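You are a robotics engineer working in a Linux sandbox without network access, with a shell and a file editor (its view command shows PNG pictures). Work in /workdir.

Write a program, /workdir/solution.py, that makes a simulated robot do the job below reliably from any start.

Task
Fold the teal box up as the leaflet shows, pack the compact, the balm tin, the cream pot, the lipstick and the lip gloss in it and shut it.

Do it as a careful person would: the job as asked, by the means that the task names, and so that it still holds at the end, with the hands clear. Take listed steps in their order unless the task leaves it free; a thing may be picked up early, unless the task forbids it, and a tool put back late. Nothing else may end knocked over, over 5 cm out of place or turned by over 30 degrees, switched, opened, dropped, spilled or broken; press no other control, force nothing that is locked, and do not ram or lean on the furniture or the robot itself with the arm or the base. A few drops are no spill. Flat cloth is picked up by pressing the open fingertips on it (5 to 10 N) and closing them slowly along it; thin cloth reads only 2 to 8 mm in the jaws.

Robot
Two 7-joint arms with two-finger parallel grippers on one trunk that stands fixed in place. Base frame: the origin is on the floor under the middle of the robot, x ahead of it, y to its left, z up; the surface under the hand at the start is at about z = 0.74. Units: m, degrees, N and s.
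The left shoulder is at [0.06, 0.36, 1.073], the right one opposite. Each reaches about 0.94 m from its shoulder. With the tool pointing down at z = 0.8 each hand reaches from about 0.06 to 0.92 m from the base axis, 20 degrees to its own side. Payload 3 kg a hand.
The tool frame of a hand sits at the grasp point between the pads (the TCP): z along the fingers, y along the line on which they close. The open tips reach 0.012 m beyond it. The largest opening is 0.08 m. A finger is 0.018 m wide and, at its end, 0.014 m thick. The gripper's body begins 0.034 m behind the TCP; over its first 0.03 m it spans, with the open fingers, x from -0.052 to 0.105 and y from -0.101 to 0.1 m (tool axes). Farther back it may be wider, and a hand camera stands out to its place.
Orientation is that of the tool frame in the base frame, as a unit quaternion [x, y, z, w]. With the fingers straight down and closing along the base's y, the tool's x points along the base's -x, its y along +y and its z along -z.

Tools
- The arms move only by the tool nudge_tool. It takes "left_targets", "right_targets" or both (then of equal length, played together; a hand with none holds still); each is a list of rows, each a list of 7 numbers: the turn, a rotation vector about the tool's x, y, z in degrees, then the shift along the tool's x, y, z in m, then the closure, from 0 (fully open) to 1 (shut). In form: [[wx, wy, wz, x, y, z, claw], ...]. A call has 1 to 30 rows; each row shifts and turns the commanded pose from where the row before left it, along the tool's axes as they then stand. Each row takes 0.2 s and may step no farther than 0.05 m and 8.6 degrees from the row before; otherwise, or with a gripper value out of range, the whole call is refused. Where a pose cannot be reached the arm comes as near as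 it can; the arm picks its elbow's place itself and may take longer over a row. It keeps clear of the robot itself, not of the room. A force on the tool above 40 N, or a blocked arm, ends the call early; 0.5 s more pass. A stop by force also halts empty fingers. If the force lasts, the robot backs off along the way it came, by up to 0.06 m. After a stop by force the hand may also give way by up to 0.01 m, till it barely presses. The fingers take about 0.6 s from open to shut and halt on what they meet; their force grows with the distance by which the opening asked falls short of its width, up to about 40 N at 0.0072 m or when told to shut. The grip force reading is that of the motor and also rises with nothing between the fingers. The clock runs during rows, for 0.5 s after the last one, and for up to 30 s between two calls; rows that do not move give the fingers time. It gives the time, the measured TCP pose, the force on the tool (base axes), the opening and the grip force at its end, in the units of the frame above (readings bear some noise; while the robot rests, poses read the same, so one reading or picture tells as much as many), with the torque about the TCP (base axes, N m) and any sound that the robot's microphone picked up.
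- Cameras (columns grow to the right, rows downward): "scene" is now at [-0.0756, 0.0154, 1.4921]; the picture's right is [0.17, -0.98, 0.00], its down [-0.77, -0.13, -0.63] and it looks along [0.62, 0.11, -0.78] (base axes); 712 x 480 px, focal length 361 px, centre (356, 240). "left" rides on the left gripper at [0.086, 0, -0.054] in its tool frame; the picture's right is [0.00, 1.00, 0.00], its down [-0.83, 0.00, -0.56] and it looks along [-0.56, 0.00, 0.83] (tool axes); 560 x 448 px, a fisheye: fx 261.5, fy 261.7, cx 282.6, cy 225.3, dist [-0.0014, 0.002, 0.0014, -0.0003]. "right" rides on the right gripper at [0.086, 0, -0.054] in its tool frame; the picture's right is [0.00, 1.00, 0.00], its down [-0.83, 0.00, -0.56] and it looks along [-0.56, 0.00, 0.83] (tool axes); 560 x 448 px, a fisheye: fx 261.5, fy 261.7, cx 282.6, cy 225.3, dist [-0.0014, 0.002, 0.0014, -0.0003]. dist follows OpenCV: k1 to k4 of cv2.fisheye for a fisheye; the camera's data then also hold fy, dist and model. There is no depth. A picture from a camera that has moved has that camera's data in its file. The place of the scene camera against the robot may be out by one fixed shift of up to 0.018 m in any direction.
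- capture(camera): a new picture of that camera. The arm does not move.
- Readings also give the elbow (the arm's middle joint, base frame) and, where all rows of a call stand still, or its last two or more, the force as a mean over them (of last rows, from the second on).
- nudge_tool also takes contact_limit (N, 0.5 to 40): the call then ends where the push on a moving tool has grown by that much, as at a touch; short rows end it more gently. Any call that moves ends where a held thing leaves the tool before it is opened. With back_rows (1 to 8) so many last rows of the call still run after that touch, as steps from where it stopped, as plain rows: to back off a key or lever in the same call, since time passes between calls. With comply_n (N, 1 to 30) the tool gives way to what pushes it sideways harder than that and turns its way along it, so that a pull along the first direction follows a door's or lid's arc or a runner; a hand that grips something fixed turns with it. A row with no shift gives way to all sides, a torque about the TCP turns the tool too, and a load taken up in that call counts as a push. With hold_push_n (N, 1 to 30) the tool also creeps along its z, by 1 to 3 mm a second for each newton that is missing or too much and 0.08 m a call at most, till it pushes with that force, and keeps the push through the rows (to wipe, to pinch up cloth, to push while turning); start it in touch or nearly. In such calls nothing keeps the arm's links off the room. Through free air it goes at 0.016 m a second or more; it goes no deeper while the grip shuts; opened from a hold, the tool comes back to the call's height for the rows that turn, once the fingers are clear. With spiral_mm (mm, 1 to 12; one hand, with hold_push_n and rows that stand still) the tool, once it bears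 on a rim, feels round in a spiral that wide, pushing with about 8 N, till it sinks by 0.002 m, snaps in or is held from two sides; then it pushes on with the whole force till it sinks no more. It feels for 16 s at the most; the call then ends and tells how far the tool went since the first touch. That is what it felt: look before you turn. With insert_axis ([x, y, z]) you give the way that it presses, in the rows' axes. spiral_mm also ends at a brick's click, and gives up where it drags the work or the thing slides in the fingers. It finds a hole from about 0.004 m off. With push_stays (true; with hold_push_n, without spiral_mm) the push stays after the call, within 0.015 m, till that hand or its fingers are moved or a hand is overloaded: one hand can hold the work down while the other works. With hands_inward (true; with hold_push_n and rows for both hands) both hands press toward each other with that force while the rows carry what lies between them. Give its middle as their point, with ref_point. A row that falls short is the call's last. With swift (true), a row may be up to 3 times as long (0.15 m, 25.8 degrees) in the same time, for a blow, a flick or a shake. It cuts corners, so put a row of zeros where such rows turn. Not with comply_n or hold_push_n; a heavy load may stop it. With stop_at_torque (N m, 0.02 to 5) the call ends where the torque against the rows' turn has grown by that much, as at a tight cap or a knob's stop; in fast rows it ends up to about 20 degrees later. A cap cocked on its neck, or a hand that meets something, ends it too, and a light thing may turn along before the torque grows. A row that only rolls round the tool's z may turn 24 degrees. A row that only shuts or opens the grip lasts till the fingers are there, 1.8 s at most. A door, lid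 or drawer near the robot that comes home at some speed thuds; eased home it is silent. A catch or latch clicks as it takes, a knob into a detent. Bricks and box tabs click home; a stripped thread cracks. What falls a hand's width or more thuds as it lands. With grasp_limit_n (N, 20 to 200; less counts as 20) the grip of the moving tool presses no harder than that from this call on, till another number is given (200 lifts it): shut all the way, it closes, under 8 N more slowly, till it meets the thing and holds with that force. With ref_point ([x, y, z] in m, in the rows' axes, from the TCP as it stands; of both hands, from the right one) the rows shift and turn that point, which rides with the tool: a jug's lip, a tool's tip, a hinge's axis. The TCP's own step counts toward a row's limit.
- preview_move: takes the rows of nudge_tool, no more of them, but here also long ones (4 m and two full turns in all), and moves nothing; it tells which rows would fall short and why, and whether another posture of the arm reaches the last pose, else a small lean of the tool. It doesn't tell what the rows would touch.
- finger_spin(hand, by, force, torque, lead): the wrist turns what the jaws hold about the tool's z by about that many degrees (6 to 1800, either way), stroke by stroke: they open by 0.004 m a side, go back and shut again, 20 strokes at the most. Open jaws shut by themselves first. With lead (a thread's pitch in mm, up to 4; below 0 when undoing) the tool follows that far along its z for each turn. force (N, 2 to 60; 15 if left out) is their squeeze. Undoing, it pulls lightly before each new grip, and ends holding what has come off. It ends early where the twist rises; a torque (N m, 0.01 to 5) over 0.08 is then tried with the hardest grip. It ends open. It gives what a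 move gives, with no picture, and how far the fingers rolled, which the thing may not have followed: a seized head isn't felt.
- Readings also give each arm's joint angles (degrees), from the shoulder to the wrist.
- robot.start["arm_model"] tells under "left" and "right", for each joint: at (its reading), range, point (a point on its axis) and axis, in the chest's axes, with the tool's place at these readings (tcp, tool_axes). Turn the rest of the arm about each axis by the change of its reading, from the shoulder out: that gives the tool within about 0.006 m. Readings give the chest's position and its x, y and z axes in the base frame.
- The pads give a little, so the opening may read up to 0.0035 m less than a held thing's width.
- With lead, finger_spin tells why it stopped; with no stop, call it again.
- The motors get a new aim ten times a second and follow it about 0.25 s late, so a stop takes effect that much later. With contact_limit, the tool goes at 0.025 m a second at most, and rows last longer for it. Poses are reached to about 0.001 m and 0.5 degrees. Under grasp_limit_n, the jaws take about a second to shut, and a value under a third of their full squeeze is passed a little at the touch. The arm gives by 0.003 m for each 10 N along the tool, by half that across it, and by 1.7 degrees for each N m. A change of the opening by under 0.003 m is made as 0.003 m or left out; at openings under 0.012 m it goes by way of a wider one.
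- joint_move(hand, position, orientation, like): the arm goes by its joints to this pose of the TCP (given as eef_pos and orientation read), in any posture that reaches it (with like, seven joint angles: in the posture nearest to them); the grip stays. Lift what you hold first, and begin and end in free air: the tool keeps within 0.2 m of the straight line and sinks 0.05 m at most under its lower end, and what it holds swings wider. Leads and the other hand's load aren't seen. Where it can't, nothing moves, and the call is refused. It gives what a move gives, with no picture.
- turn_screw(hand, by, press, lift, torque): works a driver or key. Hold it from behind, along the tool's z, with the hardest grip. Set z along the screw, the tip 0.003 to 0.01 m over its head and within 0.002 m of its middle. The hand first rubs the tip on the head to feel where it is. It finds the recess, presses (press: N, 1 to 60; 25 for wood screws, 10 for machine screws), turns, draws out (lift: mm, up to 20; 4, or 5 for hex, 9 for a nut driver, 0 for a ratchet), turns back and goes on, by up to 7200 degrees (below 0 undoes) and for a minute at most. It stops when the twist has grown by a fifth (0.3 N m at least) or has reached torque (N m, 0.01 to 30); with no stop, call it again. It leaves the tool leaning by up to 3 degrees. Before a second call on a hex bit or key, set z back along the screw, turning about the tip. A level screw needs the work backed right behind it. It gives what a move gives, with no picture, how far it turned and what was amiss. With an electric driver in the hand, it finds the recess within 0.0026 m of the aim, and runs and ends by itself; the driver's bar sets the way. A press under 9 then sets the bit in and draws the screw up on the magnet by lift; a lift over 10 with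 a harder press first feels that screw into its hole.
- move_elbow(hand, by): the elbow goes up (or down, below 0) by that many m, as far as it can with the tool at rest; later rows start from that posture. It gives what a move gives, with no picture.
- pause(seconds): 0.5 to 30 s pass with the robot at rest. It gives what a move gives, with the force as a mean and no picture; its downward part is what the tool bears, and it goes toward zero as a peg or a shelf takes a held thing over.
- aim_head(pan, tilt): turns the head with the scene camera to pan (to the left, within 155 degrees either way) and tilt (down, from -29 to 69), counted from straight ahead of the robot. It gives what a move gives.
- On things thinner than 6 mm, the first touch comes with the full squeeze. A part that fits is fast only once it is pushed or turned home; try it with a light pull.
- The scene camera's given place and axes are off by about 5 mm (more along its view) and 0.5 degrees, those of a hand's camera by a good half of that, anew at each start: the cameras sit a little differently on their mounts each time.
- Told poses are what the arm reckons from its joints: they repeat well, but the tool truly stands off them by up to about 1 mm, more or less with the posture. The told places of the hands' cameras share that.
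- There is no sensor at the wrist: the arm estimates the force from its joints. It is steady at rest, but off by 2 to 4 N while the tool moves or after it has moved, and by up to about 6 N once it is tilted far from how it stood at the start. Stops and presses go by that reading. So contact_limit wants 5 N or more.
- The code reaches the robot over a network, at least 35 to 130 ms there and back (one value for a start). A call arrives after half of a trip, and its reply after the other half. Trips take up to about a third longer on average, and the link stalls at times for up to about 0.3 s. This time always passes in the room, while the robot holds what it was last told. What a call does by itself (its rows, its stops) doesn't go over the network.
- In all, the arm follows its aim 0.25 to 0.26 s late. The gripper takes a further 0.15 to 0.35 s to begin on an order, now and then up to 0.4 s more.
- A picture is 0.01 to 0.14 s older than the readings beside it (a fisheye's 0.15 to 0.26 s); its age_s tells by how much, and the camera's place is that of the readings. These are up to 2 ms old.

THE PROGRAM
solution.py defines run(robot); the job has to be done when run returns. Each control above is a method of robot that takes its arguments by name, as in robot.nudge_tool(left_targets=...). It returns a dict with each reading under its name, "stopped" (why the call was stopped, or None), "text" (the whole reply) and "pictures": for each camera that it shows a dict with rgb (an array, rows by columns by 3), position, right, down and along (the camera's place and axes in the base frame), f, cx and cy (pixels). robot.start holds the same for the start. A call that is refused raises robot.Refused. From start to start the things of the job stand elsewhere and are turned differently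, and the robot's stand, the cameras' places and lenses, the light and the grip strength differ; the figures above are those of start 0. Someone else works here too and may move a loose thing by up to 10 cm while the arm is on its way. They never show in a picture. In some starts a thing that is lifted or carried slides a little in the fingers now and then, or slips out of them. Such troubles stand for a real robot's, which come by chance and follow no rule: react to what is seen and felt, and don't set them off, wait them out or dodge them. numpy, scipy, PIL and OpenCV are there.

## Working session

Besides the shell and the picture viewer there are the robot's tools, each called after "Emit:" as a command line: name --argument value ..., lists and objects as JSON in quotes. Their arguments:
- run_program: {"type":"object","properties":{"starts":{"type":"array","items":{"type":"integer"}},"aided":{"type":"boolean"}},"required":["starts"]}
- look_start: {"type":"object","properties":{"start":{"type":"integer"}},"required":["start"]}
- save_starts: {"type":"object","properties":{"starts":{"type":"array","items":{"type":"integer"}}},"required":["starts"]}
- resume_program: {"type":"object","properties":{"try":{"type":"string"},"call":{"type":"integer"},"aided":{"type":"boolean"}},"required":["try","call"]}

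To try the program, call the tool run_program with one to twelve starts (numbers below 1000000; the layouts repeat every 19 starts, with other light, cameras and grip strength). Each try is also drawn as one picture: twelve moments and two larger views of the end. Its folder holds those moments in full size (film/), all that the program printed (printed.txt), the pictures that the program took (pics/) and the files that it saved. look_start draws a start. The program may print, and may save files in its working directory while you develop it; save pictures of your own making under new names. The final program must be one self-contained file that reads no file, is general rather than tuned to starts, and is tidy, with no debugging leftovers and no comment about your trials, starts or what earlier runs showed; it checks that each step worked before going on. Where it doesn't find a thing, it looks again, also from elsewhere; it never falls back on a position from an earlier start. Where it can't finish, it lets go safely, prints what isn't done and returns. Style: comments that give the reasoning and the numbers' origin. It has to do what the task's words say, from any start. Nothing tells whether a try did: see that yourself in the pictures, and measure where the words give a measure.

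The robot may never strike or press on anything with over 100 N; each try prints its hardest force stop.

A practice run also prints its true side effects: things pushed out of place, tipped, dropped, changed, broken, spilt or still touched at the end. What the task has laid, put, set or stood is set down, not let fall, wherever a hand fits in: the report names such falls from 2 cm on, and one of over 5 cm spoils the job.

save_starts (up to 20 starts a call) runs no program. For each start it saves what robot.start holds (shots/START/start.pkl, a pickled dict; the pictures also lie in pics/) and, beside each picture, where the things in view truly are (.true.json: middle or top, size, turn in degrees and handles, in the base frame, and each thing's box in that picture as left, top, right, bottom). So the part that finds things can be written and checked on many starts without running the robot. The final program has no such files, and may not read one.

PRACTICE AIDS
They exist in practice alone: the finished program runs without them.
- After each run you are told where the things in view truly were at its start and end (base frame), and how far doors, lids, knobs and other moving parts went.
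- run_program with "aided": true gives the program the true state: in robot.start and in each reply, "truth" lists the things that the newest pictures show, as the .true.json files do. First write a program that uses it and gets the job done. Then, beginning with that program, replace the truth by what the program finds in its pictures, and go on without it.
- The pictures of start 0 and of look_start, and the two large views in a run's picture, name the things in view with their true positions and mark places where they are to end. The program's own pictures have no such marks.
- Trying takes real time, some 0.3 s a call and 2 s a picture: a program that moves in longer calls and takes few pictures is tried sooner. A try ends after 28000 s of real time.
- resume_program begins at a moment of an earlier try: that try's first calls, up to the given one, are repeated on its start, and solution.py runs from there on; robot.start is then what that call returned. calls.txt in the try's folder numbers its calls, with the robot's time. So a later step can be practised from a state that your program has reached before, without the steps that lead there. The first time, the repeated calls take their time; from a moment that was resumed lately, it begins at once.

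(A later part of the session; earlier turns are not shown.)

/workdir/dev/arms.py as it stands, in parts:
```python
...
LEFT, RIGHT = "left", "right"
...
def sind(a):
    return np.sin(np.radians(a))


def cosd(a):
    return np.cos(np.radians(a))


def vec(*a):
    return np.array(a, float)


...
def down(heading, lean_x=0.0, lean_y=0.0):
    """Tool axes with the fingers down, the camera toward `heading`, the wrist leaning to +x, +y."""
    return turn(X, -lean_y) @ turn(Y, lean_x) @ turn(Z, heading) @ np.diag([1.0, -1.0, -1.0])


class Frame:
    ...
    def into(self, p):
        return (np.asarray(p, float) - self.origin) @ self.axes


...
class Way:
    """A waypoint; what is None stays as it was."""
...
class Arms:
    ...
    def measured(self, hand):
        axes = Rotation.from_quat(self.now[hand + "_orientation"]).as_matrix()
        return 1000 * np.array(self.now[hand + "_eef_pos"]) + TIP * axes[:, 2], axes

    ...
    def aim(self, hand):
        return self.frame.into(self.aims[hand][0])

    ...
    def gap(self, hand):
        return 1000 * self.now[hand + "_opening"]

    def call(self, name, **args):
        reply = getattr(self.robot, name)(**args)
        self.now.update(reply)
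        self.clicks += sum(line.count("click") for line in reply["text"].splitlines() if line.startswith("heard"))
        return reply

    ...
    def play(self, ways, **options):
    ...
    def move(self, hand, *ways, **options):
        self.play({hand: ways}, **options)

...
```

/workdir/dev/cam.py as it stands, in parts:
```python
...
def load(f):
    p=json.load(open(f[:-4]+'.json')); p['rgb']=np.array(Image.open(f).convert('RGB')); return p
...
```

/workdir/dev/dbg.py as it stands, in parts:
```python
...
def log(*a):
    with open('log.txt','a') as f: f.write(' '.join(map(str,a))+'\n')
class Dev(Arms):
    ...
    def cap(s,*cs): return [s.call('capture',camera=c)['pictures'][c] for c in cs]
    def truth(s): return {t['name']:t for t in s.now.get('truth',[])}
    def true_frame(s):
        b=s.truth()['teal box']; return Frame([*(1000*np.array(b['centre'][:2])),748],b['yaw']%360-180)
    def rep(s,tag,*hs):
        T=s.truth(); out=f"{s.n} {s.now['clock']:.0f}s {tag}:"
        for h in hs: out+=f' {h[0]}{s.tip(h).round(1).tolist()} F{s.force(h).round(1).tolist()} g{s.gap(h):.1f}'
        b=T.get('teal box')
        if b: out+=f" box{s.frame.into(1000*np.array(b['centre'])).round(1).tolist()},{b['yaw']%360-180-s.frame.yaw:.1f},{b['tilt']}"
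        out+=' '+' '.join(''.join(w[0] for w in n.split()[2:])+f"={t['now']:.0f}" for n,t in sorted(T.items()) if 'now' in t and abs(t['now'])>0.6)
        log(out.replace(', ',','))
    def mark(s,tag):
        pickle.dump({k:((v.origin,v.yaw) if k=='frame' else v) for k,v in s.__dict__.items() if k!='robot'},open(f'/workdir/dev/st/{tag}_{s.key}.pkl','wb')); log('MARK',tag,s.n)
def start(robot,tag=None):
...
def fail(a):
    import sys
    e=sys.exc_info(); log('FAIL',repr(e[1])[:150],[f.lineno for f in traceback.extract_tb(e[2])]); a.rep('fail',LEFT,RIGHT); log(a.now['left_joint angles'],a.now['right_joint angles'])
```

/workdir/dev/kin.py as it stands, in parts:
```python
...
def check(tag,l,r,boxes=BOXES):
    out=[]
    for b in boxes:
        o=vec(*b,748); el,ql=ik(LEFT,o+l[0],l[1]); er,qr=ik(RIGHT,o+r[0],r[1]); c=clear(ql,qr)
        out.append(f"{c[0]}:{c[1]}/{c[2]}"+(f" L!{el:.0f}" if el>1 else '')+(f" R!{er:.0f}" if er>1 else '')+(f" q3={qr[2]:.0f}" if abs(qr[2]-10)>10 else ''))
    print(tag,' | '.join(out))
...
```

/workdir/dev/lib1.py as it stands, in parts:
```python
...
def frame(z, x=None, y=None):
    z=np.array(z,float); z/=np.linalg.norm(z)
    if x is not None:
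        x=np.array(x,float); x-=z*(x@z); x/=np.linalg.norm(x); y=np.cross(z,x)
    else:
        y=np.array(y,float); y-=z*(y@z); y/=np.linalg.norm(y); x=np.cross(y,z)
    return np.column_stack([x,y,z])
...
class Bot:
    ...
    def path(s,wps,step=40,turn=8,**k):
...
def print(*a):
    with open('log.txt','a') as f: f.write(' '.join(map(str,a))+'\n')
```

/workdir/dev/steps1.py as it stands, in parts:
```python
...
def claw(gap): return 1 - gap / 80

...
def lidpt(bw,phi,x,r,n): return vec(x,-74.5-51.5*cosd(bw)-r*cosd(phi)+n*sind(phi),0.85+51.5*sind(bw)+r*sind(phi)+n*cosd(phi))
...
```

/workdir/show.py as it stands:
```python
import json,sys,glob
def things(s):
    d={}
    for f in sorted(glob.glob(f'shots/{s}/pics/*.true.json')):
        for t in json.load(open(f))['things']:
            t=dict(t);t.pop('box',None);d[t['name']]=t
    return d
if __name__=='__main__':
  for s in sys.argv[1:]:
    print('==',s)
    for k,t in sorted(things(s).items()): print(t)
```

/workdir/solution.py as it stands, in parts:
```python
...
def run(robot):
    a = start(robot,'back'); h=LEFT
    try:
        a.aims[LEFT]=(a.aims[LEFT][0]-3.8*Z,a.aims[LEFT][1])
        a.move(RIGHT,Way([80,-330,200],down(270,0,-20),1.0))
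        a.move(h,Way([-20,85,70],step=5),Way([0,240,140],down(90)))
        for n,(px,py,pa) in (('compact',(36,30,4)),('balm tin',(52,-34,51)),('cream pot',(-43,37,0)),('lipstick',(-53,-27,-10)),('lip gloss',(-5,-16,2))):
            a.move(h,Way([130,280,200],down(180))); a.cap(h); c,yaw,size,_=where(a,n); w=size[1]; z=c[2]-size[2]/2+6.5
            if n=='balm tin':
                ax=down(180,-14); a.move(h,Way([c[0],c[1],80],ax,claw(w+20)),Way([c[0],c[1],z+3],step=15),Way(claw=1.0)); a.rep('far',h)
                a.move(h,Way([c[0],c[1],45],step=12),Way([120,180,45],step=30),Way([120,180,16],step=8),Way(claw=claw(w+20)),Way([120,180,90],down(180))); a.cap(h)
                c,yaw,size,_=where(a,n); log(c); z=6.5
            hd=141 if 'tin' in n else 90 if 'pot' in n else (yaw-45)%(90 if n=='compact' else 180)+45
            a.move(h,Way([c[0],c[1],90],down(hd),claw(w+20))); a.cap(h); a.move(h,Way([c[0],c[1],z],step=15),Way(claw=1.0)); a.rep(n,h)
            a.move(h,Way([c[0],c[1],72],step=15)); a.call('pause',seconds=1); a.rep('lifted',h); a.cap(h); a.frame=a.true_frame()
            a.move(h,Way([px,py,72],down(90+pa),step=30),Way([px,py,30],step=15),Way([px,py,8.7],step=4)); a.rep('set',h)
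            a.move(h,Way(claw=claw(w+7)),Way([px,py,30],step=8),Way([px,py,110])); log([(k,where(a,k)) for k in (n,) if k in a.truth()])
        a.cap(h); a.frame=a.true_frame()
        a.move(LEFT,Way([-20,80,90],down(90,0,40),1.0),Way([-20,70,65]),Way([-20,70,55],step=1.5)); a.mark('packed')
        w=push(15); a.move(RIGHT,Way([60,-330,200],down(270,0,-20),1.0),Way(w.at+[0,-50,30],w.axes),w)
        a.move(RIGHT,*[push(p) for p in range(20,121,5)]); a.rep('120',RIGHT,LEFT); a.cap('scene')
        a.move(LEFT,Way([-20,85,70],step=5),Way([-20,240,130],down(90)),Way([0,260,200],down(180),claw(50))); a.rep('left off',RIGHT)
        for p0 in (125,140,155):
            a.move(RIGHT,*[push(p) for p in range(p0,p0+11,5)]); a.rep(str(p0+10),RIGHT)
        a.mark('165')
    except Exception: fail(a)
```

```bash
cd /workdir && cp dev/x.py dev/x_pack.py
cat >> dev/steps1.py <<'E'

def press(al,r,x=10,l=-25):
    return Way(lidpt(89.5,180-al,x,r,-0.85)-9*vec(0,cosd(l),-sind(l)),down(270,0,l),step=12)
def guide(al,t,d,x=0,l=28):
    H=vec(x,-74.5+143*cosd(al),52.4+143*sind(al)); F=H+d*vec(0,cosd(al-t),sind(al-t))+0.85*vec(0,-sind(al-t),cosd(al-t))
    return Way(F+9*vec(0,cosd(l),-sind(l)),down(90,0,l),1.0,step=12)
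E
cat > /tmp/k.py <<'E'
import sys; sys.path.insert(0,'/workdir/dev')
from kin import *
exec(open('/workdir/dev/steps1.py').read())
B=[(516,-94),(400,-194),(430,0),(560,-190)]
for p in ((26,35,30),(26,112,30),(19,109,32),(14,103,22)):
    w=guide(*p); r=press(p[0],70); check(f'{p} {w.at.round(1)}',(w.at,w.axes),(r.at,r.axes),B)
E
python /tmp/k.py
cat > dev/x.py <<'E'

def run(robot):
    a = start(robot,'165')
    try:
        a.move(RIGHT,press(20,110),press(26,70)); a.rep('r70',RIGHT)
        w=guide(26,35,30); a.move(LEFT,Way([0,200,170],w.axes,1.0),Way(w.at+[0,10,20]),w); a.rep('at',LEFT)
        for t in (55,70,85,100,112): a.move(LEFT,guide(26,t-7,30),guide(26,t,30)); a.rep(f't{t}',LEFT)
        for p in ((22,111,31),(19,109,32),(16,106,27),(13,102,20),(10,98,13)):
            a.play({LEFT:[guide(*p)],RIGHT:[press(p[0],70)]}); a.rep(f'{p}',LEFT,RIGHT)
        a.move(LEFT,Way(a.aim(LEFT)+[0,15,8],step=5),Way([0,230,150],down(90))); a.rep('off',RIGHT)
        for al in (6,2,-1,-4,-7): a.move(RIGHT,press(al+2,70),press(al,70)); a.rep(f'a{al}',RIGHT)
        a.move(RIGHT,Way(a.aim(RIGHT)+[0,0,30],step=6),Way([60,-200,220])); a.cap('scene'); a.call('pause',seconds=1); a.rep('up')
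        for k in range(2): a.call('pause',seconds=30); log(a.truth()['teal box lid']['now'])
    except Exception: fail(a)
E
cat dev/arms.py dev/dbg.py dev/steps1.py dev/x.py > solution.py; tail -1 runs/033_start6/calls.txt
```

```text
(26, 35, 30) [  0.   91.7 107. ] 45:link5/link5 q3=33 | 72:block/block | 38:link5/link5 q3=43 | 72:block/block q3=45
(26, 112, 30) [ 0.  64.9 81. ] 31:link5/link5 q3=33 | 42:block/block | 8:link5/link5 q3=43 | 42:block/block q3=45
(19, 109, 32) [ 0.  69.5 62.7] 44:block/block q3=41 | 44:block/block | 21:link5/link5 q3=44 | 44:block/block q3=41
(14, 103, 22) [ 0.  73.4 60.8] 46:block/block q3=42 | 46:block/block q3=24 | 25:link5/link5 q3=44 | 46:block/block q3=48
197 524.1 s nudge_tool
```

Emit:
resume_program --try "033_start6" --call 197 --aided true

```text
start 6: the program ran to its end; ended at 580 s after 22 calls; force stops 0; side effects: none; picture: runs/034_start6/film.png
truly, at the start (base frame, m): teal box middle [0.638, -0.144, 0.749], turned -180.0 degrees; compact middle [0.734, 0.107, 0.757], turned -66.0 degrees; teal box inside top [0.638, -0.145, 0.75], turned -180.0 degrees; balm tin middle [0.85, 0.175, 0.749], turned -155.0 degrees; cream pot middle [0.644, 0.188, 0.76], turned -36.0 degrees; lipstick middle [0.771, 0.266, 0.758], turned 73.0 degrees; lip gloss middle [0.509, 0.221, 0.757], turned 168.0 degrees; kit board middle [0.63, -0.155, 0.744], turned -90.0 degrees; teal box back wall middle [0.638, -0.244, 0.749], turned to -0.0 degrees (shut 90.0, open 0.0); teal box left side middle [0.765, -0.144, 0.749], turned to 0.0 degrees (shut 90.0, open 0.0); teal box front wall middle [0.638, -0.043, 0.749], turned to -0.0 degrees (shut 90.0, open 0.0); teal box wall top middle [0.638, -0.014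, 0.749], turned to -0.0 degrees (shut 90.0, open 0.0); teal box left back ear middle [0.765, -0.243, 0.749], turned to 0.0 degrees (shut 90.0, open 0.0); teal box right side middle [0.511, -0.144, 0.749], turned to 0.0 degrees (shut 90.0, open 0.0); teal box left front ear middle [0.765, -0.042, 0.749], turned to -0.0 degrees (shut 90.0, open 0.0); teal box inner wall middle [0.638, 0.013, 0.749], turned to -0.0 degrees (shut 90.0, open 0.0)
truly, at the end (base frame, m): teal box middle [0.522, 0.1, 0.749], turned 178.0 degrees; compact middle [0.664, 0.039, 0.757], turned -77.0 degrees; teal box inside top [0.522, 0.099, 0.75], turned 178.0 degrees; balm tin middle [0.85, 0.175, 0.749], turned -155.0 degrees; cream pot middle [0.646, 0.188, 0.76], turned -38.0 degrees; lipstick middle [0.772, 0.266, 0.758], turned 73.0 degrees; lip gloss middle [0.51, 0.22, 0.757], turned 168.0 degrees; teal box wall top middle [0.525, 0.173, 0.801], turned to 88.7 degrees (shut 90.0, open 0.0); teal box lid flap middle [0.512, -0.14, 0.874], turned to 52.9 degrees (shut 90.0, open 0.0); teal box front wall middle [0.526, 0.175, 0.775], turned to 89.5 degrees (shut 90.0, open 0.0); teal box inner wall middle [0.525, 0.17, 0.776], turned to 90.5 degrees (shut 90.0, open 0.0); teal box left side middle [0.624, 0.096, 0.775], turned to 89.2 degrees (shut 90.0, open 0.0); teal box right side middle [0.421, 0.104, 0.775], turned to 89.2 degrees (shut 90.0, open 0.0); teal box left lid wing middle [0.608, -0.075, 0.833], turned to 101.1 degrees (shut 90.0, open 0.0); teal box lid middle [0.515, -0.079, 0.815], turned to -0.3 degrees (shut 90.0, open 0.0); kit board middle [0.631, -0.155, 0.744], turned -90.0 degrees
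truly, parts that move: teal box back wall turns from 90 (shut) to 0 (open) degrees: -0 at the start, -0 to 83 on the way, 47.9 at the end; teal box left side turns from 90 (shut) to 0 (open) degrees: 0 at the start, 0 to 89.2 on the way, 89.2 at the end; teal box front wall turns from 90 (shut) to 0 (open) degrees: -0 at the start, -0 to 90.1 on the way, 89.5 at the end; teal box wall top turns from 90 (shut) to 0 (open) degrees: -0 at the start, -0 to 88.7 on the way, 88.7 at the end; teal box left back ear turns from 90 (shut) to 0 (open) degrees: 0 at the start, 0 to 89.2 on the way, 85.1 at the end; teal box right side turns from 90 (shut) to 0 (open) degrees: 0 at the start, 0 to 89.2 on the way, 89.2 at the end; teal box left front ear turns from 90 (shut) to 0 (open) degrees: -0 at the start, -0 to 89.7 on the way, 89.6 at the end; teal box inner wall turns from 90 (shut) to 0 (open) degrees: -0 at the start, -0 to 90.5 on the way, 90.5 at the end
```

```bash
cd /workdir && cut -c1-200 runs/034_start6/log.txt | sed 's/ fw=90 iw=9[01]//; s/ wt=89//; s/ rfe=90//'
```

```text
78 525s r70: r[8.3,-21.3,79.0] F[0.7,1.7,0.3] g0.0 box[-0.8,195.1,1.0],0.0,0 bw=51 fw=90 lbe=87 llw=101 ls=89 l=2 lf=53 rbe=87 rlw=102 rs=89
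79 529s at: l[61.5,158.7,170.4] F[0.7,-1.9,0.3] g0.0 box[-0.8,195.1,1.0],0.0,0 bw=51 iw=90 lbe=87 lfe=90 llw=101 ls=89 l=2 lf=53 rbe=87 rlw=102
80 530s t55: l[61.9,155.4,160.0] F[1.0,-0.6,-0.7] g0.0 box[-0.8,195.1,1.0],0.0,0 bw=51 iw=90 lbe=87 lfe=90 llw=101 ls=89 l=2 lf=53 rbe=87 rlw=102
81 531s t70: l[63.0,150.6,154.8] F[0.6,-0.7,-1.8] g0.0 box[-0.8,195.1,1.0],0.0,0 bw=51 iw=90 lbe=87 lfe=90 llw=101 ls=89 l=2 lf=53 rbe=87 rlw=102
82 532s t85: l[63.7,144.3,149.2] F[1.4,-1.8,-0.3] g0.0 box[-0.8,195.1,1.0],0.0,0 bw=51 iw=90 lbe=87 lfe=90 llw=101 ls=89 l=2 lf=53 rbe=87 rlw=102
83 533s t100: l[64.5,138.4,145.6] F[1.6,-1.6,-1.2] g0.0 box[-0.8,195.1,1.0],0.0,0 bw=51 iw=90 lbe=87 lfe=90 llw=101 ls=89 l=2 lf=53 rbe=87 rlw=102
84 534s t112: l[65.6,132.0,144.2] F[1.5,-1.6,-0.2] g0.0 box[-0.8,195.1,1.0],0.0,0 bw=51 iw=90 lbe=87 lfe=90 llw=101 ls=89 l=2 lf=53 rbe=87 rlw=102
85 535s (22,111,31): l[65.5,134.4,134.4] F[1.7,-1.0,-0.3] g0.0 r[8.1,-19.3,74.4] F[0.9,0.2,2.0] g0.0 box[-0.8,195.1,1.0],0.0,0 bw=51 iw=90 lbe=87 lfe=90 llw=101 ls=89 l=2 lf=53 rbe=87 rlw=102
86 536s (19,109,32): l[65.0,135.9,127.1] F[1.2,-1.7,0.1] g0.0 r[8.1,-18.4,71.3] F[0.1,-0.2,1.4] g0.0 box[-0.8,195.1,1.0],0.0,0 bw=51 iw=90 lbe=87 lfe=90 llw=101 ls=89 l=2 lf=53 rbe=87 rlw=102
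87 537s (16,106,27): l[64.9,138.5,124.0] F[1.8,-0.6,-0.8] g0.0 r[8.2,-17.3,67.8] F[-0.3,0.4,1.0] g0.0 box[-0.8,195.1,1.0],0.0,0 bw=51 iw=90 lbe=87 lfe=90 llw=101 ls=89 l=2 lf=53 rbe=87 rlw=102
88 537s (13,102,20): l[64.0,140.7,124.1] F[0.8,-2.2,0.4] g0.0 r[8.6,-16.0,64.5] F[0.5,0.8,1.4] g0.0 box[-0.8,195.1,1.0],0.0,0 bw=50 iw=90 lbe=87 lfe=90 llw=101 ls=89 l=2 lf=53 rbe=87 rlw=102
89 538s (10,98,13): l[63.8,142.1,123.9] F[0.8,-1.7,-0.4] g0.0 r[9.0,-14.8,60.3] F[-1.3,-0.4,2.1] g0.0 box[-0.8,195.1,1.0],0.0,0 bw=50 iw=90 lbe=87 lfe=90 llw=101 ls=89 l=2 lf=53 rbe=87 rlw=102
90 540s off: r[8.9,-14.7,60.4] F[0.8,0.1,-0.3] g0.0 box[-1.8,195.1,1.0],-1.0,0 bw=50 lbe=87 lfe=90 llw=101 l=2 lf=53 rbe=87 rlw=102
91 542s a6: r[8.6,-14.8,55.6] F[0.9,1.4,1.4] g0.0 box[-1.8,195.1,1.0],-1.0,0 bw=50 lbe=87 lfe=90 llw=101 l=2 lf=53 rbe=87 rlw=102
92 542s a2: r[8.7,-13.8,50.7] F[1.1,0.5,3.2] g0.0 box[-1.8,195.1,1.0],-1.0,0 bw=50 lbe=87 lfe=90 llw=101 l=2 lf=53 rbe=87 rlw=102
93 543s a-1: r[8.9,-13.7,47.1] F[0.8,0.7,2.3] g0.0 box[-1.8,195.1,1.0],-1.0,0 bw=49 lbe=87 lfe=90 llw=101 l=2 lf=53 rbe=87 rlw=102
94 544s a-4: r[8.9,-13.7,43.3] F[-0.1,0.3,1.5] g0.0 box[-1.8,195.1,1.0],-1.0,0 bw=49 lbe=87 lfe=90 llw=101 l=2 lf=53 rbe=87 rlw=102
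95 545s a-7: r[8.5,-14.8,39.9] F[0.4,0.2,1.7] g0.0 box[-1.8,195.1,1.0],-1.0,0 bw=48 lbe=87 lfe=90 llw=101 l=2 lf=53 rbe=87 rlw=102
98 550s up: box[-1.8,195.1,1.0],0.0,0 lbe=85 lfe=90 llw=101 ls=89 lf=53 rs=89
FAIL KeyError('teal box lid') [282]
99 580s fail: l[40.6,294.8,214.2] F[0.4,-1.0,-0.4] g0.0 r[58.3,-200.6,219.2] F[0.8,0.9,0.1] g0.0 box[-1.8,195.1,1.0],0.0,0 lbe=85 lfe=90 llw=101 ls=89 lf=53 rs=89
[0.4, 4.8, 17.4, 128.1, -2.1, 47.4, -64.0] [-20.8, 1.5, 21.1, 132.8, 32.7, 49.6, -110.3]
```

```bash
cd /workdir; diff <(cut -c1-200 runs/033_start6/calls.txt) <(cut -c1-200 runs/034_start6/calls.txt) | head -20; paste <(sed -n '60,200p' runs/033_start6/calls.txt | cut -d' ' -f1,2) <(sed -n '60,200p' runs/034_start6/calls.txt| cut -d' ' -f2) | awk '{d=$3-$2; if ((d-p)^2>0.02) print $0, d; p=d}' | head -20; ls runs/034_start6; cat runs/034_start6/printed.txt
```

```text
143,161c143,161
< 143 414.7 s nudge_tool
< 144 417.1 s nudge_tool
< 145 419.8 s nudge_tool
< 146 419.9 s capture
< 147 424.4 s nudge_tool
< 148 429.1 s nudge_tool
< 149 429.2 s capture
< 150 430.8 s nudge_tool
< 151 430.9 s capture
< 152 434.1 s nudge_tool
< 153 435.7 s nudge_tool
< 154 437.3 s pause
< 155 437.3 s capture
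< 156 441.4 s nudge_tool
< 157 443.7 s nudge_tool
< 158 445.9 s nudge_tool
< 159 445.9 s capture
< 160 448.7 s nudge_tool
< 161 448.8 s capture
143 414.7	412.3 -2.4
144 417.1	414.5 -2.6
148 429.1	427.4 -1.7
152 434.1	432.5 -1.6
158 445.9	445.1 -0.8
160 448.7	448.9 0.2
170 468.1	468.2 0.1
172 471.6	471.1 -0.5
	525.4 0
calls.txt
film
film.png
log.txt
pics
printed.txt
solution.py
```

```bash
cd /workdir && cp dev/x.py dev/x_guide.py && python - <<'E'
p=open('dev/x_pack.py').read(); g=open('dev/x_guide.py').read()
L=p.split('\n'); i=[k for k,l in enumerate(L) if 'for n,(px' in l][0]; j=[k for k,l in enumerate(L) if 'claw(w+7)' in l][0]
body=['        '+l for l in L[i+1:j+1]]
L[i+1:j+1]=['            for attempt in range(3):','                try:']+body+['                    break','                except Halted: a.move(h,Way(a.aim(h)*[1,1,0]+130*Z))']
p='\n'.join(L).replace("Way(claw=1.0)); a.rep(n,h)","Way(claw=1.0),grasp_limit_n=20); a.rep(n,h); log(a.now['left_gripper_force'])").replace("a.rep('lifted',h);","log(a.gap(h),a.now['left_gripper_force']);")
p=p.replace("        a.mark('165')\n    except Exception: fail(a)\n",g.split("    try:\n")[1])
open('dev/x.py','w').write(p)
E
cat dev/arms.py dev/dbg.py dev/steps1.py dev/x.py > solution.py; python -m py_compile solution.py
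```

```text
(no output)
```

Emit:
resume_program --try "031_start6" --call 132 --aided true

```text
start 6: the program ran to its end; ended at 549 s after 83 calls; force stops 1, the hardest at 42 N; side effects: flat box lid is still touched; picture: runs/035_start6/film.png
truly, at the start (base frame, m): teal box middle [0.638, -0.144, 0.749], turned -180.0 degrees; compact middle [0.734, 0.107, 0.757], turned -66.0 degrees; teal box inside top [0.638, -0.145, 0.75], turned -180.0 degrees; balm tin middle [0.85, 0.175, 0.749], turned -155.0 degrees; cream pot middle [0.644, 0.188, 0.76], turned -36.0 degrees; lipstick middle [0.771, 0.266, 0.758], turned 73.0 degrees; lip gloss middle [0.509, 0.221, 0.757], turned 168.0 degrees; kit board middle [0.63, -0.155, 0.744], turned -90.0 degrees; teal box back wall middle [0.638, -0.244, 0.749], turned to -0.0 degrees (shut 90.0, open 0.0); teal box left side middle [0.765, -0.144, 0.749], turned to 0.0 degrees (shut 90.0, open 0.0); teal box front wall middle [0.638, -0.043, 0.749], turned to -0.0 degrees (shut 90.0, open 0.0); teal box wall top middle [0.638, -0.014, 0.749], turned to -0.0 degrees (shut 90.0, open 0.0); teal box left back ear middle [0.765, -0.243, 0.749], turned to 0.0 degrees (shut 90.0, open 0.0); teal box right side middle [0.511, -0.144, 0.749], turned to 0.0 degrees (shut 90.0, open 0.0); teal box left front ear middle [0.765, -0.042, 0.749], turned to -0.0 degrees (shut 90.0, open 0.0); teal box inner wall middle [0.638, 0.013, 0.749], turned to -0.0 degrees (shut 90.0, open 0.0)
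truly, at the end (base frame, m): teal box middle [0.517, -0.095, 0.749], turned 178.0 degrees; compact middle [0.554, -0.065, 0.759], turned -88.0 degrees; teal box inside top [0.517, -0.096, 0.75], turned 178.0 degrees; balm tin middle [0.568, -0.13, 0.759], turned -155.0 degrees; cream pot middle [0.476, -0.057, 0.762], turned -36.0 degrees; lipstick middle [0.462, -0.12, 0.76], turned 78.0 degrees; lip gloss middle [0.511, -0.11, 0.759], turned 90.0 degrees; teal box lid middle [0.517, -0.101, 0.798], turned to 94.6 degrees (shut 90.0, open 0.0); teal box back wall middle [0.514, -0.171, 0.775], turned to 87.8 degrees (shut 90.0, open 0.0); teal box left back ear middle [0.588, -0.17, 0.775], turned to 89.5 degrees (shut 90.0, open 0.0); teal box left lid wing middle [0.611, -0.101, 0.778], turned to 101.1 degrees (shut 90.0, open 0.0); teal box wall top middle [0.52, -0.023, 0.801], turned to 88.6 degrees (shut 90.0, open 0.0); teal box lid flap middle [0.519, -0.029, 0.773], turned to 85.2 degrees (shut 90.0, open 0.0); teal box inner wall middle [0.52, -0.026, 0.775], turned to 90.6 degrees (shut 90.0, open 0.0); teal box left side middle [0.618, -0.099, 0.775], turned to 89.6 degrees (shut 90.0, open 0.0); teal box front wall middle [0.52, -0.02, 0.775], turned to 89.5 degrees (shut 90.0, open 0.0)
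truly, parts that move: teal box back wall turns from 90 (shut) to 0 (open) degrees: -0 at the start, -0 to 90.5 on the way, 87.8 at the end; teal box left side turns from 90 (shut) to 0 (open) degrees: 0 at the start, 0 to 89.6 on the way, 89.6 at the end; teal box front wall turns from 90 (shut) to 0 (open) degrees: -0 at the start, -0 to 90.1 on the way, 89.5 at the end; teal box wall top turns from 90 (shut) to 0 (open) degrees: -0 at the start, -0 to 88.7 on the way, 88.6 at the end; teal box left back ear turns from 90 (shut) to 0 (open) degrees: 0 at the start, 0 to 90 on the way, 89.5 at the end; teal box right side turns from 90 (shut) to 0 (open) degrees: 0 at the start, 0 to 89.2 on the way, 89.2 at the end; teal box left front ear turns from 90 (shut) to 0 (open) degrees: -0 at the start, -0 to 89.7 on the way, 89.6 at the end; teal box inner wall turns from 90 (shut) to 0 (open) degrees: -0 at the start, -0 to 90.6 on the way, 90.6 at the end
```

```bash
cd /workdir && cut -c1-200 runs/035_start6/log.txt | sed -E 's/ (fw|iw|wt|rfe|lfe|lbe|rbe|llw|rlw|ls|rs)=[0-9]+//g'
```

```text
19 408s compact: l[210.7,209.5,6.4] F[0.9,-0.5,-0.2] g53.6 box[-0.0,1.0,1.0],0.0,0 l=-1 lf=53
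20.2
53.6 20.5
23 415s set: l[35.3,30.9,8.5] F[0.3,0.2,0.1] g53.6 box[0.0,0.0,1.0],0.0,0 bw=31
[('compact', (array([35.9304757 , 31.27300619, 11.        ]), -86.0, array([54., 54., 18.]), 0))]
27 425s far: l[323.8,280.2,0.4] F[-0.9,-1.4,-0.1] g49.0 box[0.0,0.0,1.0],0.0,0 bw=31 l=-1 lf=53
[118.74664246 181.25461347   9.        ]
32 435s balm tin: l[118.7,181.5,6.3] F[-0.3,-0.1,-0.1] g49.3 box[0.0,0.0,1.0],0.0,0 l=-1 lf=53
19.7
49.3 19.9
36 442s set: l[50.9,-33.7,8.2] F[0.3,-0.3,0.3] g49.3 box[0.0,0.0,1.0],0.0,0 bw=31 lf=53
[('balm tin', (array([ 51.19102374, -33.23370411,  11.        ]), -153.0, array([50., 50., 19.]), 0))]
42 454s cream pot: l[118.3,286.4,6.9] F[0.8,-0.2,-0.7] g41.3 box[0.0,-1.0,1.0],0.0,0 l=-1 lf=53
19.5
41.300000000000004 18.4
46 461s set: l[-43.9,37.7,9.4] F[0.1,-0.9,-0.5] g41.3 box[0.0,0.0,1.0],0.0,0 bw=31 lf=53
[('cream pot', (array([-43.33549511,  37.51046339,  14.        ]), -34.0, array([44., 44., 24.]), 0))]
52 473s lipstick: l[243.0,369.4,6.3] F[0.9,-1.9,0.3] g20.6 box[0.0,0.0,1.0],0.0,0 bw=31 l=-1 lf=53
20.6
20.6 20.0
56 482s set: l[-54.3,-26.6,8.7] F[0.3,-0.9,-0.2] g20.6 box[0.0,0.0,1.0],0.0,0 bw=31 l=-1 lf=53
[('lipstick', (array([-54.09400807, -26.90424299,  12.        ]), 80.0, array([74., 21., 21.]), 0))]
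62 493s lip gloss: l[-17.5,314.8,7.3] F[1.0,-1.2,-0.6] g17.5 box[0.0,0.0,1.0],0.0,0 bw=31 l=-1 lf=53
19.9
17.5 19.3
66 501s set: l[-5.8,-15.3,9.2] F[-0.6,-0.6,3.4] g17.5 box[0.0,0.0,1.0],0.0,0 bw=31 lf=53
[('lip gloss', (array([ -6.47224334, -15.23515888,  11.        ]), 92.0, array([96., 18., 18.]), 0))]
MARK packed 69
72 519s 120: r[9.5,-20.5,159.1] F[0.6,-1.4,1.0] g0.0 l[-20.1,70.7,57.9] F[0.1,-1.4,5.6] g0.0 box[0.0,0.0,1.0],0.0,0 l=29 lf=53
74 524s left off: r[9.6,-20.4,159.0] F[0.4,-0.2,0.1] g0.0 box[0.0,0.0,1.0],0.0,0 bw=90 l=29 lf=53
75 525s 135: r[9.6,6.1,139.3] F[-0.6,-1.2,2.0] g0.0 box[0.0,0.0,1.0],0.0,0 bw=90 l=45 lf=53
76 526s 150: r[9.1,26.1,113.1] F[1.2,-0.3,0.6] g0.0 box[0.0,0.0,1.0],0.0,0 l=60 lf=53
77 527s 165: r[9.3,38.3,83.2] F[-0.4,-1.3,1.7] g0.0 box[0.0,0.0,1.0],0.0,0 l=75 lf=53
78 530s r70: r[9.5,-20.7,79.1] F[-0.3,2.0,1.4] g0.0 box[0.0,0.0,1.0],0.0,0 bw=87 l=70 lf=52
79 534s at: l[-0.2,92.2,107.3] F[0.8,-0.6,-0.7] g0.0 box[0.0,0.0,1.0],0.0,0 bw=87 l=69 lf=52
80 534s t55: l[-0.5,88.5,97.1] F[1.1,-0.9,-0.8] g0.0 box[0.0,0.0,1.0],0.0,0 bw=87 l=69 lf=52
81 535s t70: l[-0.5,85.0,90.9] F[-0.3,-0.7,0.6] g0.0 box[0.0,0.0,1.0],0.0,0 bw=87 l=70 lf=57
82 536s t85: l[-0.4,79.4,85.9] F[1.1,0.5,-0.5] g0.0 box[0.0,0.0,1.0],0.0,0 bw=87 l=70 lf=72
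83 537s t100: l[-0.3,71.9,82.7] F[0.6,0.2,0.5] g0.0 box[0.0,0.0,1.0],0.0,0 bw=86 l=71 lf=88
84 538s t112: l[-0.8,65.7,81.0] F[-0.1,1.2,0.6] g0.0 box[0.0,0.0,1.0],0.0,0 bw=86 l=71 lf=102
85 539s (22,111,31): l[-0.6,68.4,70.9] F[0.8,0.8,-0.6] g0.0 r[9.3,-18.6,74.6] F[0.9,-1.1,2.9] g0.0 box[0.0,0.0,1.0],0.0,0 bw=86 l=76 lf=102
86 540s (19,109,32): l[-0.5,70.2,63.0] F[1.4,-0.3,-0.6] g0.0 r[9.6,-17.4,71.3] F[-0.4,-1.6,3.0] g0.0 box[0.0,0.0,1.0],0.0,0 bw=87 l=79 lf=100
87 541s (16,106,27): l[-0.6,72.7,60.7] F[0.8,-0.5,-0.6] g0.0 r[9.4,-16.2,67.4] F[0.2,-2.0,2.1] g0.0 box[0.0,0.0,1.0],0.0,0 bw=87 l=82 lf=93
88 541s (13,102,20): l[-0.7,74.7,60.7] F[0.7,-1.4,-1.3] g0.0 r[9.5,-15.3,64.5] F[0.6,-0.1,2.4] g0.0 box[0.0,0.0,1.0],0.0,0 bw=87 l=86 lf=92
89 542s (10,98,13): l[-0.9,75.7,60.8] F[0.9,-2.1,-1.4] g0.0 r[9.4,-14.1,60.2] F[0.5,0.6,2.3] g0.0 box[0.0,0.0,1.0],0.0,0 bw=88 l=90 lf=89
90 544s off: r[9.8,-14.0,60.0] F[-0.6,0.6,0.6] g0.0 box[0.0,0.0,1.0],0.0,0 bw=88 l=90 lf=89
91 545s a6: r[9.7,-13.7,56.3] F[0.5,0.2,4.1] g0.0 box[0.0,0.0,1.0],0.0,0 bw=88 l=94 lf=86
92 546s a2: r[9.4,-13.5,55.2] F[-2.4,0.0,14.7] g0.0 box[0.0,0.0,1.0],0.0,0 bw=88 l=95 lf=85
93 547s a-1: r[9.5,-13.6,55.0] F[-4.6,-0.1,22.9] g0.0 box[0.0,0.0,1.0],0.0,0 bw=88 l=95 lf=85
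94 548s a-4: r[9.6,-13.4,54.9] F[-8.0,-1.2,33.2] g0.0 box[0.0,0.0,1.0],0.0,0 bw=88 l=94 lf=85
   ! 95 nudge_tool stopped in row 2 (right hand): the force on the tool passed its limit at 42 N (the readings are from after the stop); the commanded pose is now the measured one
FAIL Halted('stopped in row 2 (right hand): the force on the tool passed its limit at 42 N (the readings are from after the stop); the commanded pose is no [307, 125, 122]
95 549s fail: l[0.9,230.7,150.9] F[0.7,-1.6,-1.4] g0.0 r[10.8,-13.8,55.8] F[0.4,-0.5,2.2] g0.0 box[0.0,0.0,1.0],0.0,0 bw=88 l=95 lf=85
[14.6, 9.1, 11.0, 133.5, -2.7, 37.8, -64.6] [-1.6, 25.1, 28.0, 134.8, 42.5, 15.8, -105.3]
```

```bash
cd /workdir && cp dev/x.py dev/x_all2.py
cat > dev/x.py <<'E'

def run(robot):
    a = start(robot)
    try:
        a.rep('start',RIGHT); a.move(RIGHT,Way(a.aim(RIGHT)+[0,0,30],step=6),Way([60,-200,220])); a.cap('scene'); a.call('pause',seconds=1); a.rep('up')
        for k in range(3): a.call('pause',seconds=30); log(a.truth()['teal box lid']['now'])
    except Exception: fail(a)
E
cat dev/arms.py dev/dbg.py dev/steps1.py dev/x.py > solution.py
```

```text
(no output)
```

Emit:
resume_program --try "035_start6" --call 210 --aided true

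```text
start 6: the program ran to its end; ended at 641 s after 6 calls; force stops 0; side effects: none; picture: runs/036_start6/film.png
truly, at the start (base frame, m): teal box middle [0.638, -0.144, 0.749], turned -180.0 degrees; compact middle [0.734, 0.107, 0.757], turned -66.0 degrees; teal box inside top [0.638, -0.145, 0.75], turned -180.0 degrees; balm tin middle [0.85, 0.175, 0.749], turned -155.0 degrees; cream pot middle [0.644, 0.188, 0.76], turned -36.0 degrees; lipstick middle [0.771, 0.266, 0.758], turned 73.0 degrees; lip gloss middle [0.509, 0.221, 0.757], turned 168.0 degrees; kit board middle [0.63, -0.155, 0.744], turned -90.0 degrees; teal box back wall middle [0.638, -0.244, 0.749], turned to -0.0 degrees (shut 90.0, open 0.0); teal box left side middle [0.765, -0.144, 0.749], turned to 0.0 degrees (shut 90.0, open 0.0); teal box front wall middle [0.638, -0.043, 0.749], turned to -0.0 degrees (shut 90.0, open 0.0); teal box wall top middle [0.638, -0.014, 0.749], turned to -0.0 degrees (shut 90.0, open 0.0); teal box left back ear middle [0.765, -0.243, 0.749], turned to 0.0 degrees (shut 90.0, open 0.0); teal box right side middle [0.511, -0.144, 0.749], turned to 0.0 degrees (shut 90.0, open 0.0); teal box left front ear middle [0.765, -0.042, 0.749], turned to -0.0 degrees (shut 90.0, open 0.0); teal box inner wall middle [0.638, 0.013, 0.749], turned to -0.0 degrees (shut 90.0, open 0.0)
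truly, at the end (base frame, m): teal box middle [0.517, -0.091, 0.749], turned 178.0 degrees; compact middle [0.553, -0.052, 0.759], turned -93.0 degrees; teal box inside top [0.517, -0.092, 0.75], turned 178.0 degrees; balm tin middle [0.615, 0.016, 0.757], turned -171.0 degrees; cream pot middle [0.645, 0.188, 0.76], turned -36.0 degrees; lipstick middle [0.772, 0.266, 0.758], turned 73.0 degrees; lip gloss middle [0.51, 0.22, 0.757], turned 168.0 degrees; teal box lid flap middle [0.514, -0.166, 0.943], turned to 42.2 degrees (shut 90.0, open 0.0); teal box lid middle [0.513, -0.192, 0.858], turned to 49.7 degrees (shut 90.0, open 0.0); teal box left lid wing middle [0.607, -0.176, 0.859], turned to 101.1 degrees (shut 90.0, open 0.0); teal box right lid wing middle [0.42, -0.168, 0.859], turned to 101.9 degrees (shut 90.0, open 0.0); teal box left back ear middle [0.588, -0.168, 0.775], turned to 86.9 degrees (shut 90.0, open 0.0); teal box back wall middle [0.513, -0.183, 0.768], turned to 47.3 degrees (shut 90.0, open 0.0); kit board middle [0.631, -0.155, 0.744], turned -90.0 degrees; teal box left side middle [0.618, -0.095, 0.775], turned to 89.2 degrees (shut 90.0, open 0.0); teal box wall top middle [0.52, -0.018, 0.801], turned to 88.7 degrees (shut 90.0, open 0.0)
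truly, parts that move: teal box back wall turns from 90 (shut) to 0 (open) degrees: -0 at the start, -0 to 90.5 on the way, 47.3 at the end; teal box left side turns from 90 (shut) to 0 (open) degrees: 0 at the start, 0 to 89.2 on the way, 89.2 at the end; teal box front wall turns from 90 (shut) to 0 (open) degrees: -0 at the start, -0 to 90.1 on the way, 89.5 at the end; teal box wall top turns from 90 (shut) to 0 (open) degrees: -0 at the start, -0 to 88.7 on the way, 88.7 at the end; teal box left back ear turns from 90 (shut) to 0 (open) degrees: 0 at the start, 0 to 90.1 on the way, 86.9 at the end; teal box right side turns from 90 (shut) to 0 (open) degrees: 0 at the start, 0 to 89.2 on the way, 89.2 at the end; teal box left front ear turns from 90 (shut) to 0 (open) degrees: -0 at the start, -0 to 89.7 on the way, 89.6 at the end; teal box inner wall turns from 90 (shut) to 0 (open) degrees: -0 at the start, -0 to 90.5 on the way, 90.5 at the end
```

```bash
cd /workdir && cut -c1-200 runs/036_start6/log.txt
```

```text
0 544s start: r[9.2,-18.8,61.5] F[-0.5,-0.5,2.8] g0.0 box[0.0,0.0,1.0],0.0,0 bw=88 fw=90 iw=90 lbe=90 llw=101 ls=89 l=88 lf=42 rbe=90 rlw=102 rs=89 wt=89
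3 549s up: box[0.0,0.0,1.0],1.0,0 bw=47 lbe=87 llw=101 ls=89 l=50 lf=42 rlw=102 wt=89
49.7
49.7
49.7
```

```bash
cd /workdir && cat > dev/x.py <<'E'

def run(robot):
    a = start(robot); D=[]; g=np.random.default_rng(int(robot.start['right_eef_pos'][0]*1e4))
    def shot(h,tag):
        a.move(h,Way(),Way()); p=a.cap(h)[0]; D.append((tag,h,p,a.measured(h),a.gap(h),a.truth()))
    try:
        a.frame=a.true_frame(); T=a.truth(); D.append(('scene','scene',robot.start['pictures']['scene'],None,None,T))
        for h,hs,y in ((RIGHT,(180,340,270),-40),(LEFT,(180,260,90),30)):
            for hd in hs: a.move(h,Way([-10,y,170],down(hd),0.0)); shot(h,'cal')
            a.move(h,Way([-10,y,25],None,1.0))
            try: a.move(h,Way([-10,y,-15],step=2),contact_limit=6)
            except Halted: pass
            a.rep('touch',h); a.move(h,Way([-10,y,170]))
            if h==RIGHT: a.move(h,Way([40,-330,200]))
        for p in ((-60,260,230),(60,270,230),(40,380,230)):
            a.move(h,Way(p,down(180),0.0)); shot(h,'survey'); T.update(a.truth())
        for n in ('compact','balm tin','cream pot','lipstick','lip gloss'):
            c=1000*np.array(T[n]['centre']); r=c[:2]-[60,360]; c[:2]-=r*max(0,1-760/np.linalg.norm(r)); c=a.frame.into(c)
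            for hd in (180,100):
                a.move(h,Way([*(c[:2]+g.uniform(-8,8,2)),100],down(hd+g.uniform(-25,25)),0.0)); shot(h,n); T.update(a.truth())
    except Exception: fail(a)
    pickle.dump(D,open('data.pkl','wb'))
E
cat dev/arms.py dev/dbg.py dev/x.py > solution.py; cp dev/x.py dev/x_data.py; cat dev/cam.py; python - <<'E'
import sys; sys.path.insert(0,'/workdir')
from show import things
print({tuple(things(s)['teal box']['size']) for s in range(19)},{tuple(things(s)['kit board']['size']) for s in range(19)})
import pickle
p=pickle.load(open('shots/3/start.pkl','rb'))['pictures']
for k in p: print(k,{a:b for a,b in p[k].items() if a!='rgb'})
E
```

```text
import numpy as np, json, cv2
from PIL import Image
def load(f):
    p=json.load(open(f[:-4]+'.json')); p['rgb']=np.array(Image.open(f).convert('RGB')); return p
def project(pic,P):
    d=np.asarray(P,float)-np.array(pic['position'])
    x,y,z=d@np.array(pic['right']),d@np.array(pic['down']),d@np.array(pic['along'])
    if pic.get('model')=='fisheye':
        r=np.hypot(x,y)+1e-12;t=np.arctan2(r,z);k=pic['dist']
        td=t*(1+k[0]*t**2+k[1]*t**4+k[2]*t**6+k[3]*t**8)
        return np.stack([pic['cx']+pic['f']*td*x/r,pic['cy']+pic['fy']*td*y/r],-1)
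    return np.stack([pic['cx']+pic['f']*x/z,pic['cy']+pic['f']*y/z],-1)
def top(pic,c,hx,hy,res,z):
    xs=c[0]+hx-np.arange(int(2*hx/res))*res; ys=c[1]+hy-np.arange(int(2*hy/res))*res
    X,Y=np.meshgrid(xs,ys,indexing='ij'); uv=project(pic,np.stack([X,Y,X*0+z],-1)).astype(np.float32)
    return cv2.remap(pic['rgb'],uv[...,0],uv[...,1],cv2.INTER_CUBIC)
{(0.202, 0.149, 0.002)} {(0.88, 0.34, 0.008)}
scene {'position': array([-0.0773,  0.0155,  1.4903]), 'right': array([ 0.1766, -0.9843,  0.    ]), 'down': array([-0.7774, -0.1394, -0.6134]), 'along': array([ 0.6037,  0.1083, -0.7898]), 'f': 328.8, 'cx': 356.0, 'cy': 240.0, 'age_s': 0.112}
right {'position': array([ 0.4902, -0.1416,  1.044 ]), 'right': array([-1.4e-03,  1.0e+00, -5.0e-04]), 'down': array([0.8274, 0.0014, 0.5617]), 'along': array([ 5.617e-01,  4.000e-04, -8.274e-01]), 'f': 261.5, 'cx': 282.6, 'cy': 225.3, 'fy': 261.7, 'dist': array([-0.0014,  0.002 ,  0.0014, -0.0003]), 'model': 'fisheye', 'age_s': 0.201}
left {'position': array([0.3833, 0.3415, 1.0609]), 'right': array([-1.e-03,  1.e+00,  7.e-04]), 'down': array([8.264e-01, 4.000e-04, 5.630e-01]), 'along': array([ 0.563 ,  0.001 , -0.8264]), 'f': 261.5, 'cx': 282.6, 'cy': 225.3, 'fy': 261.7, 'dist': array([-0.0014,  0.002 ,  0.0014, -0.0003]), 'model': 'fisheye', 'age_s': 0.198}
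```

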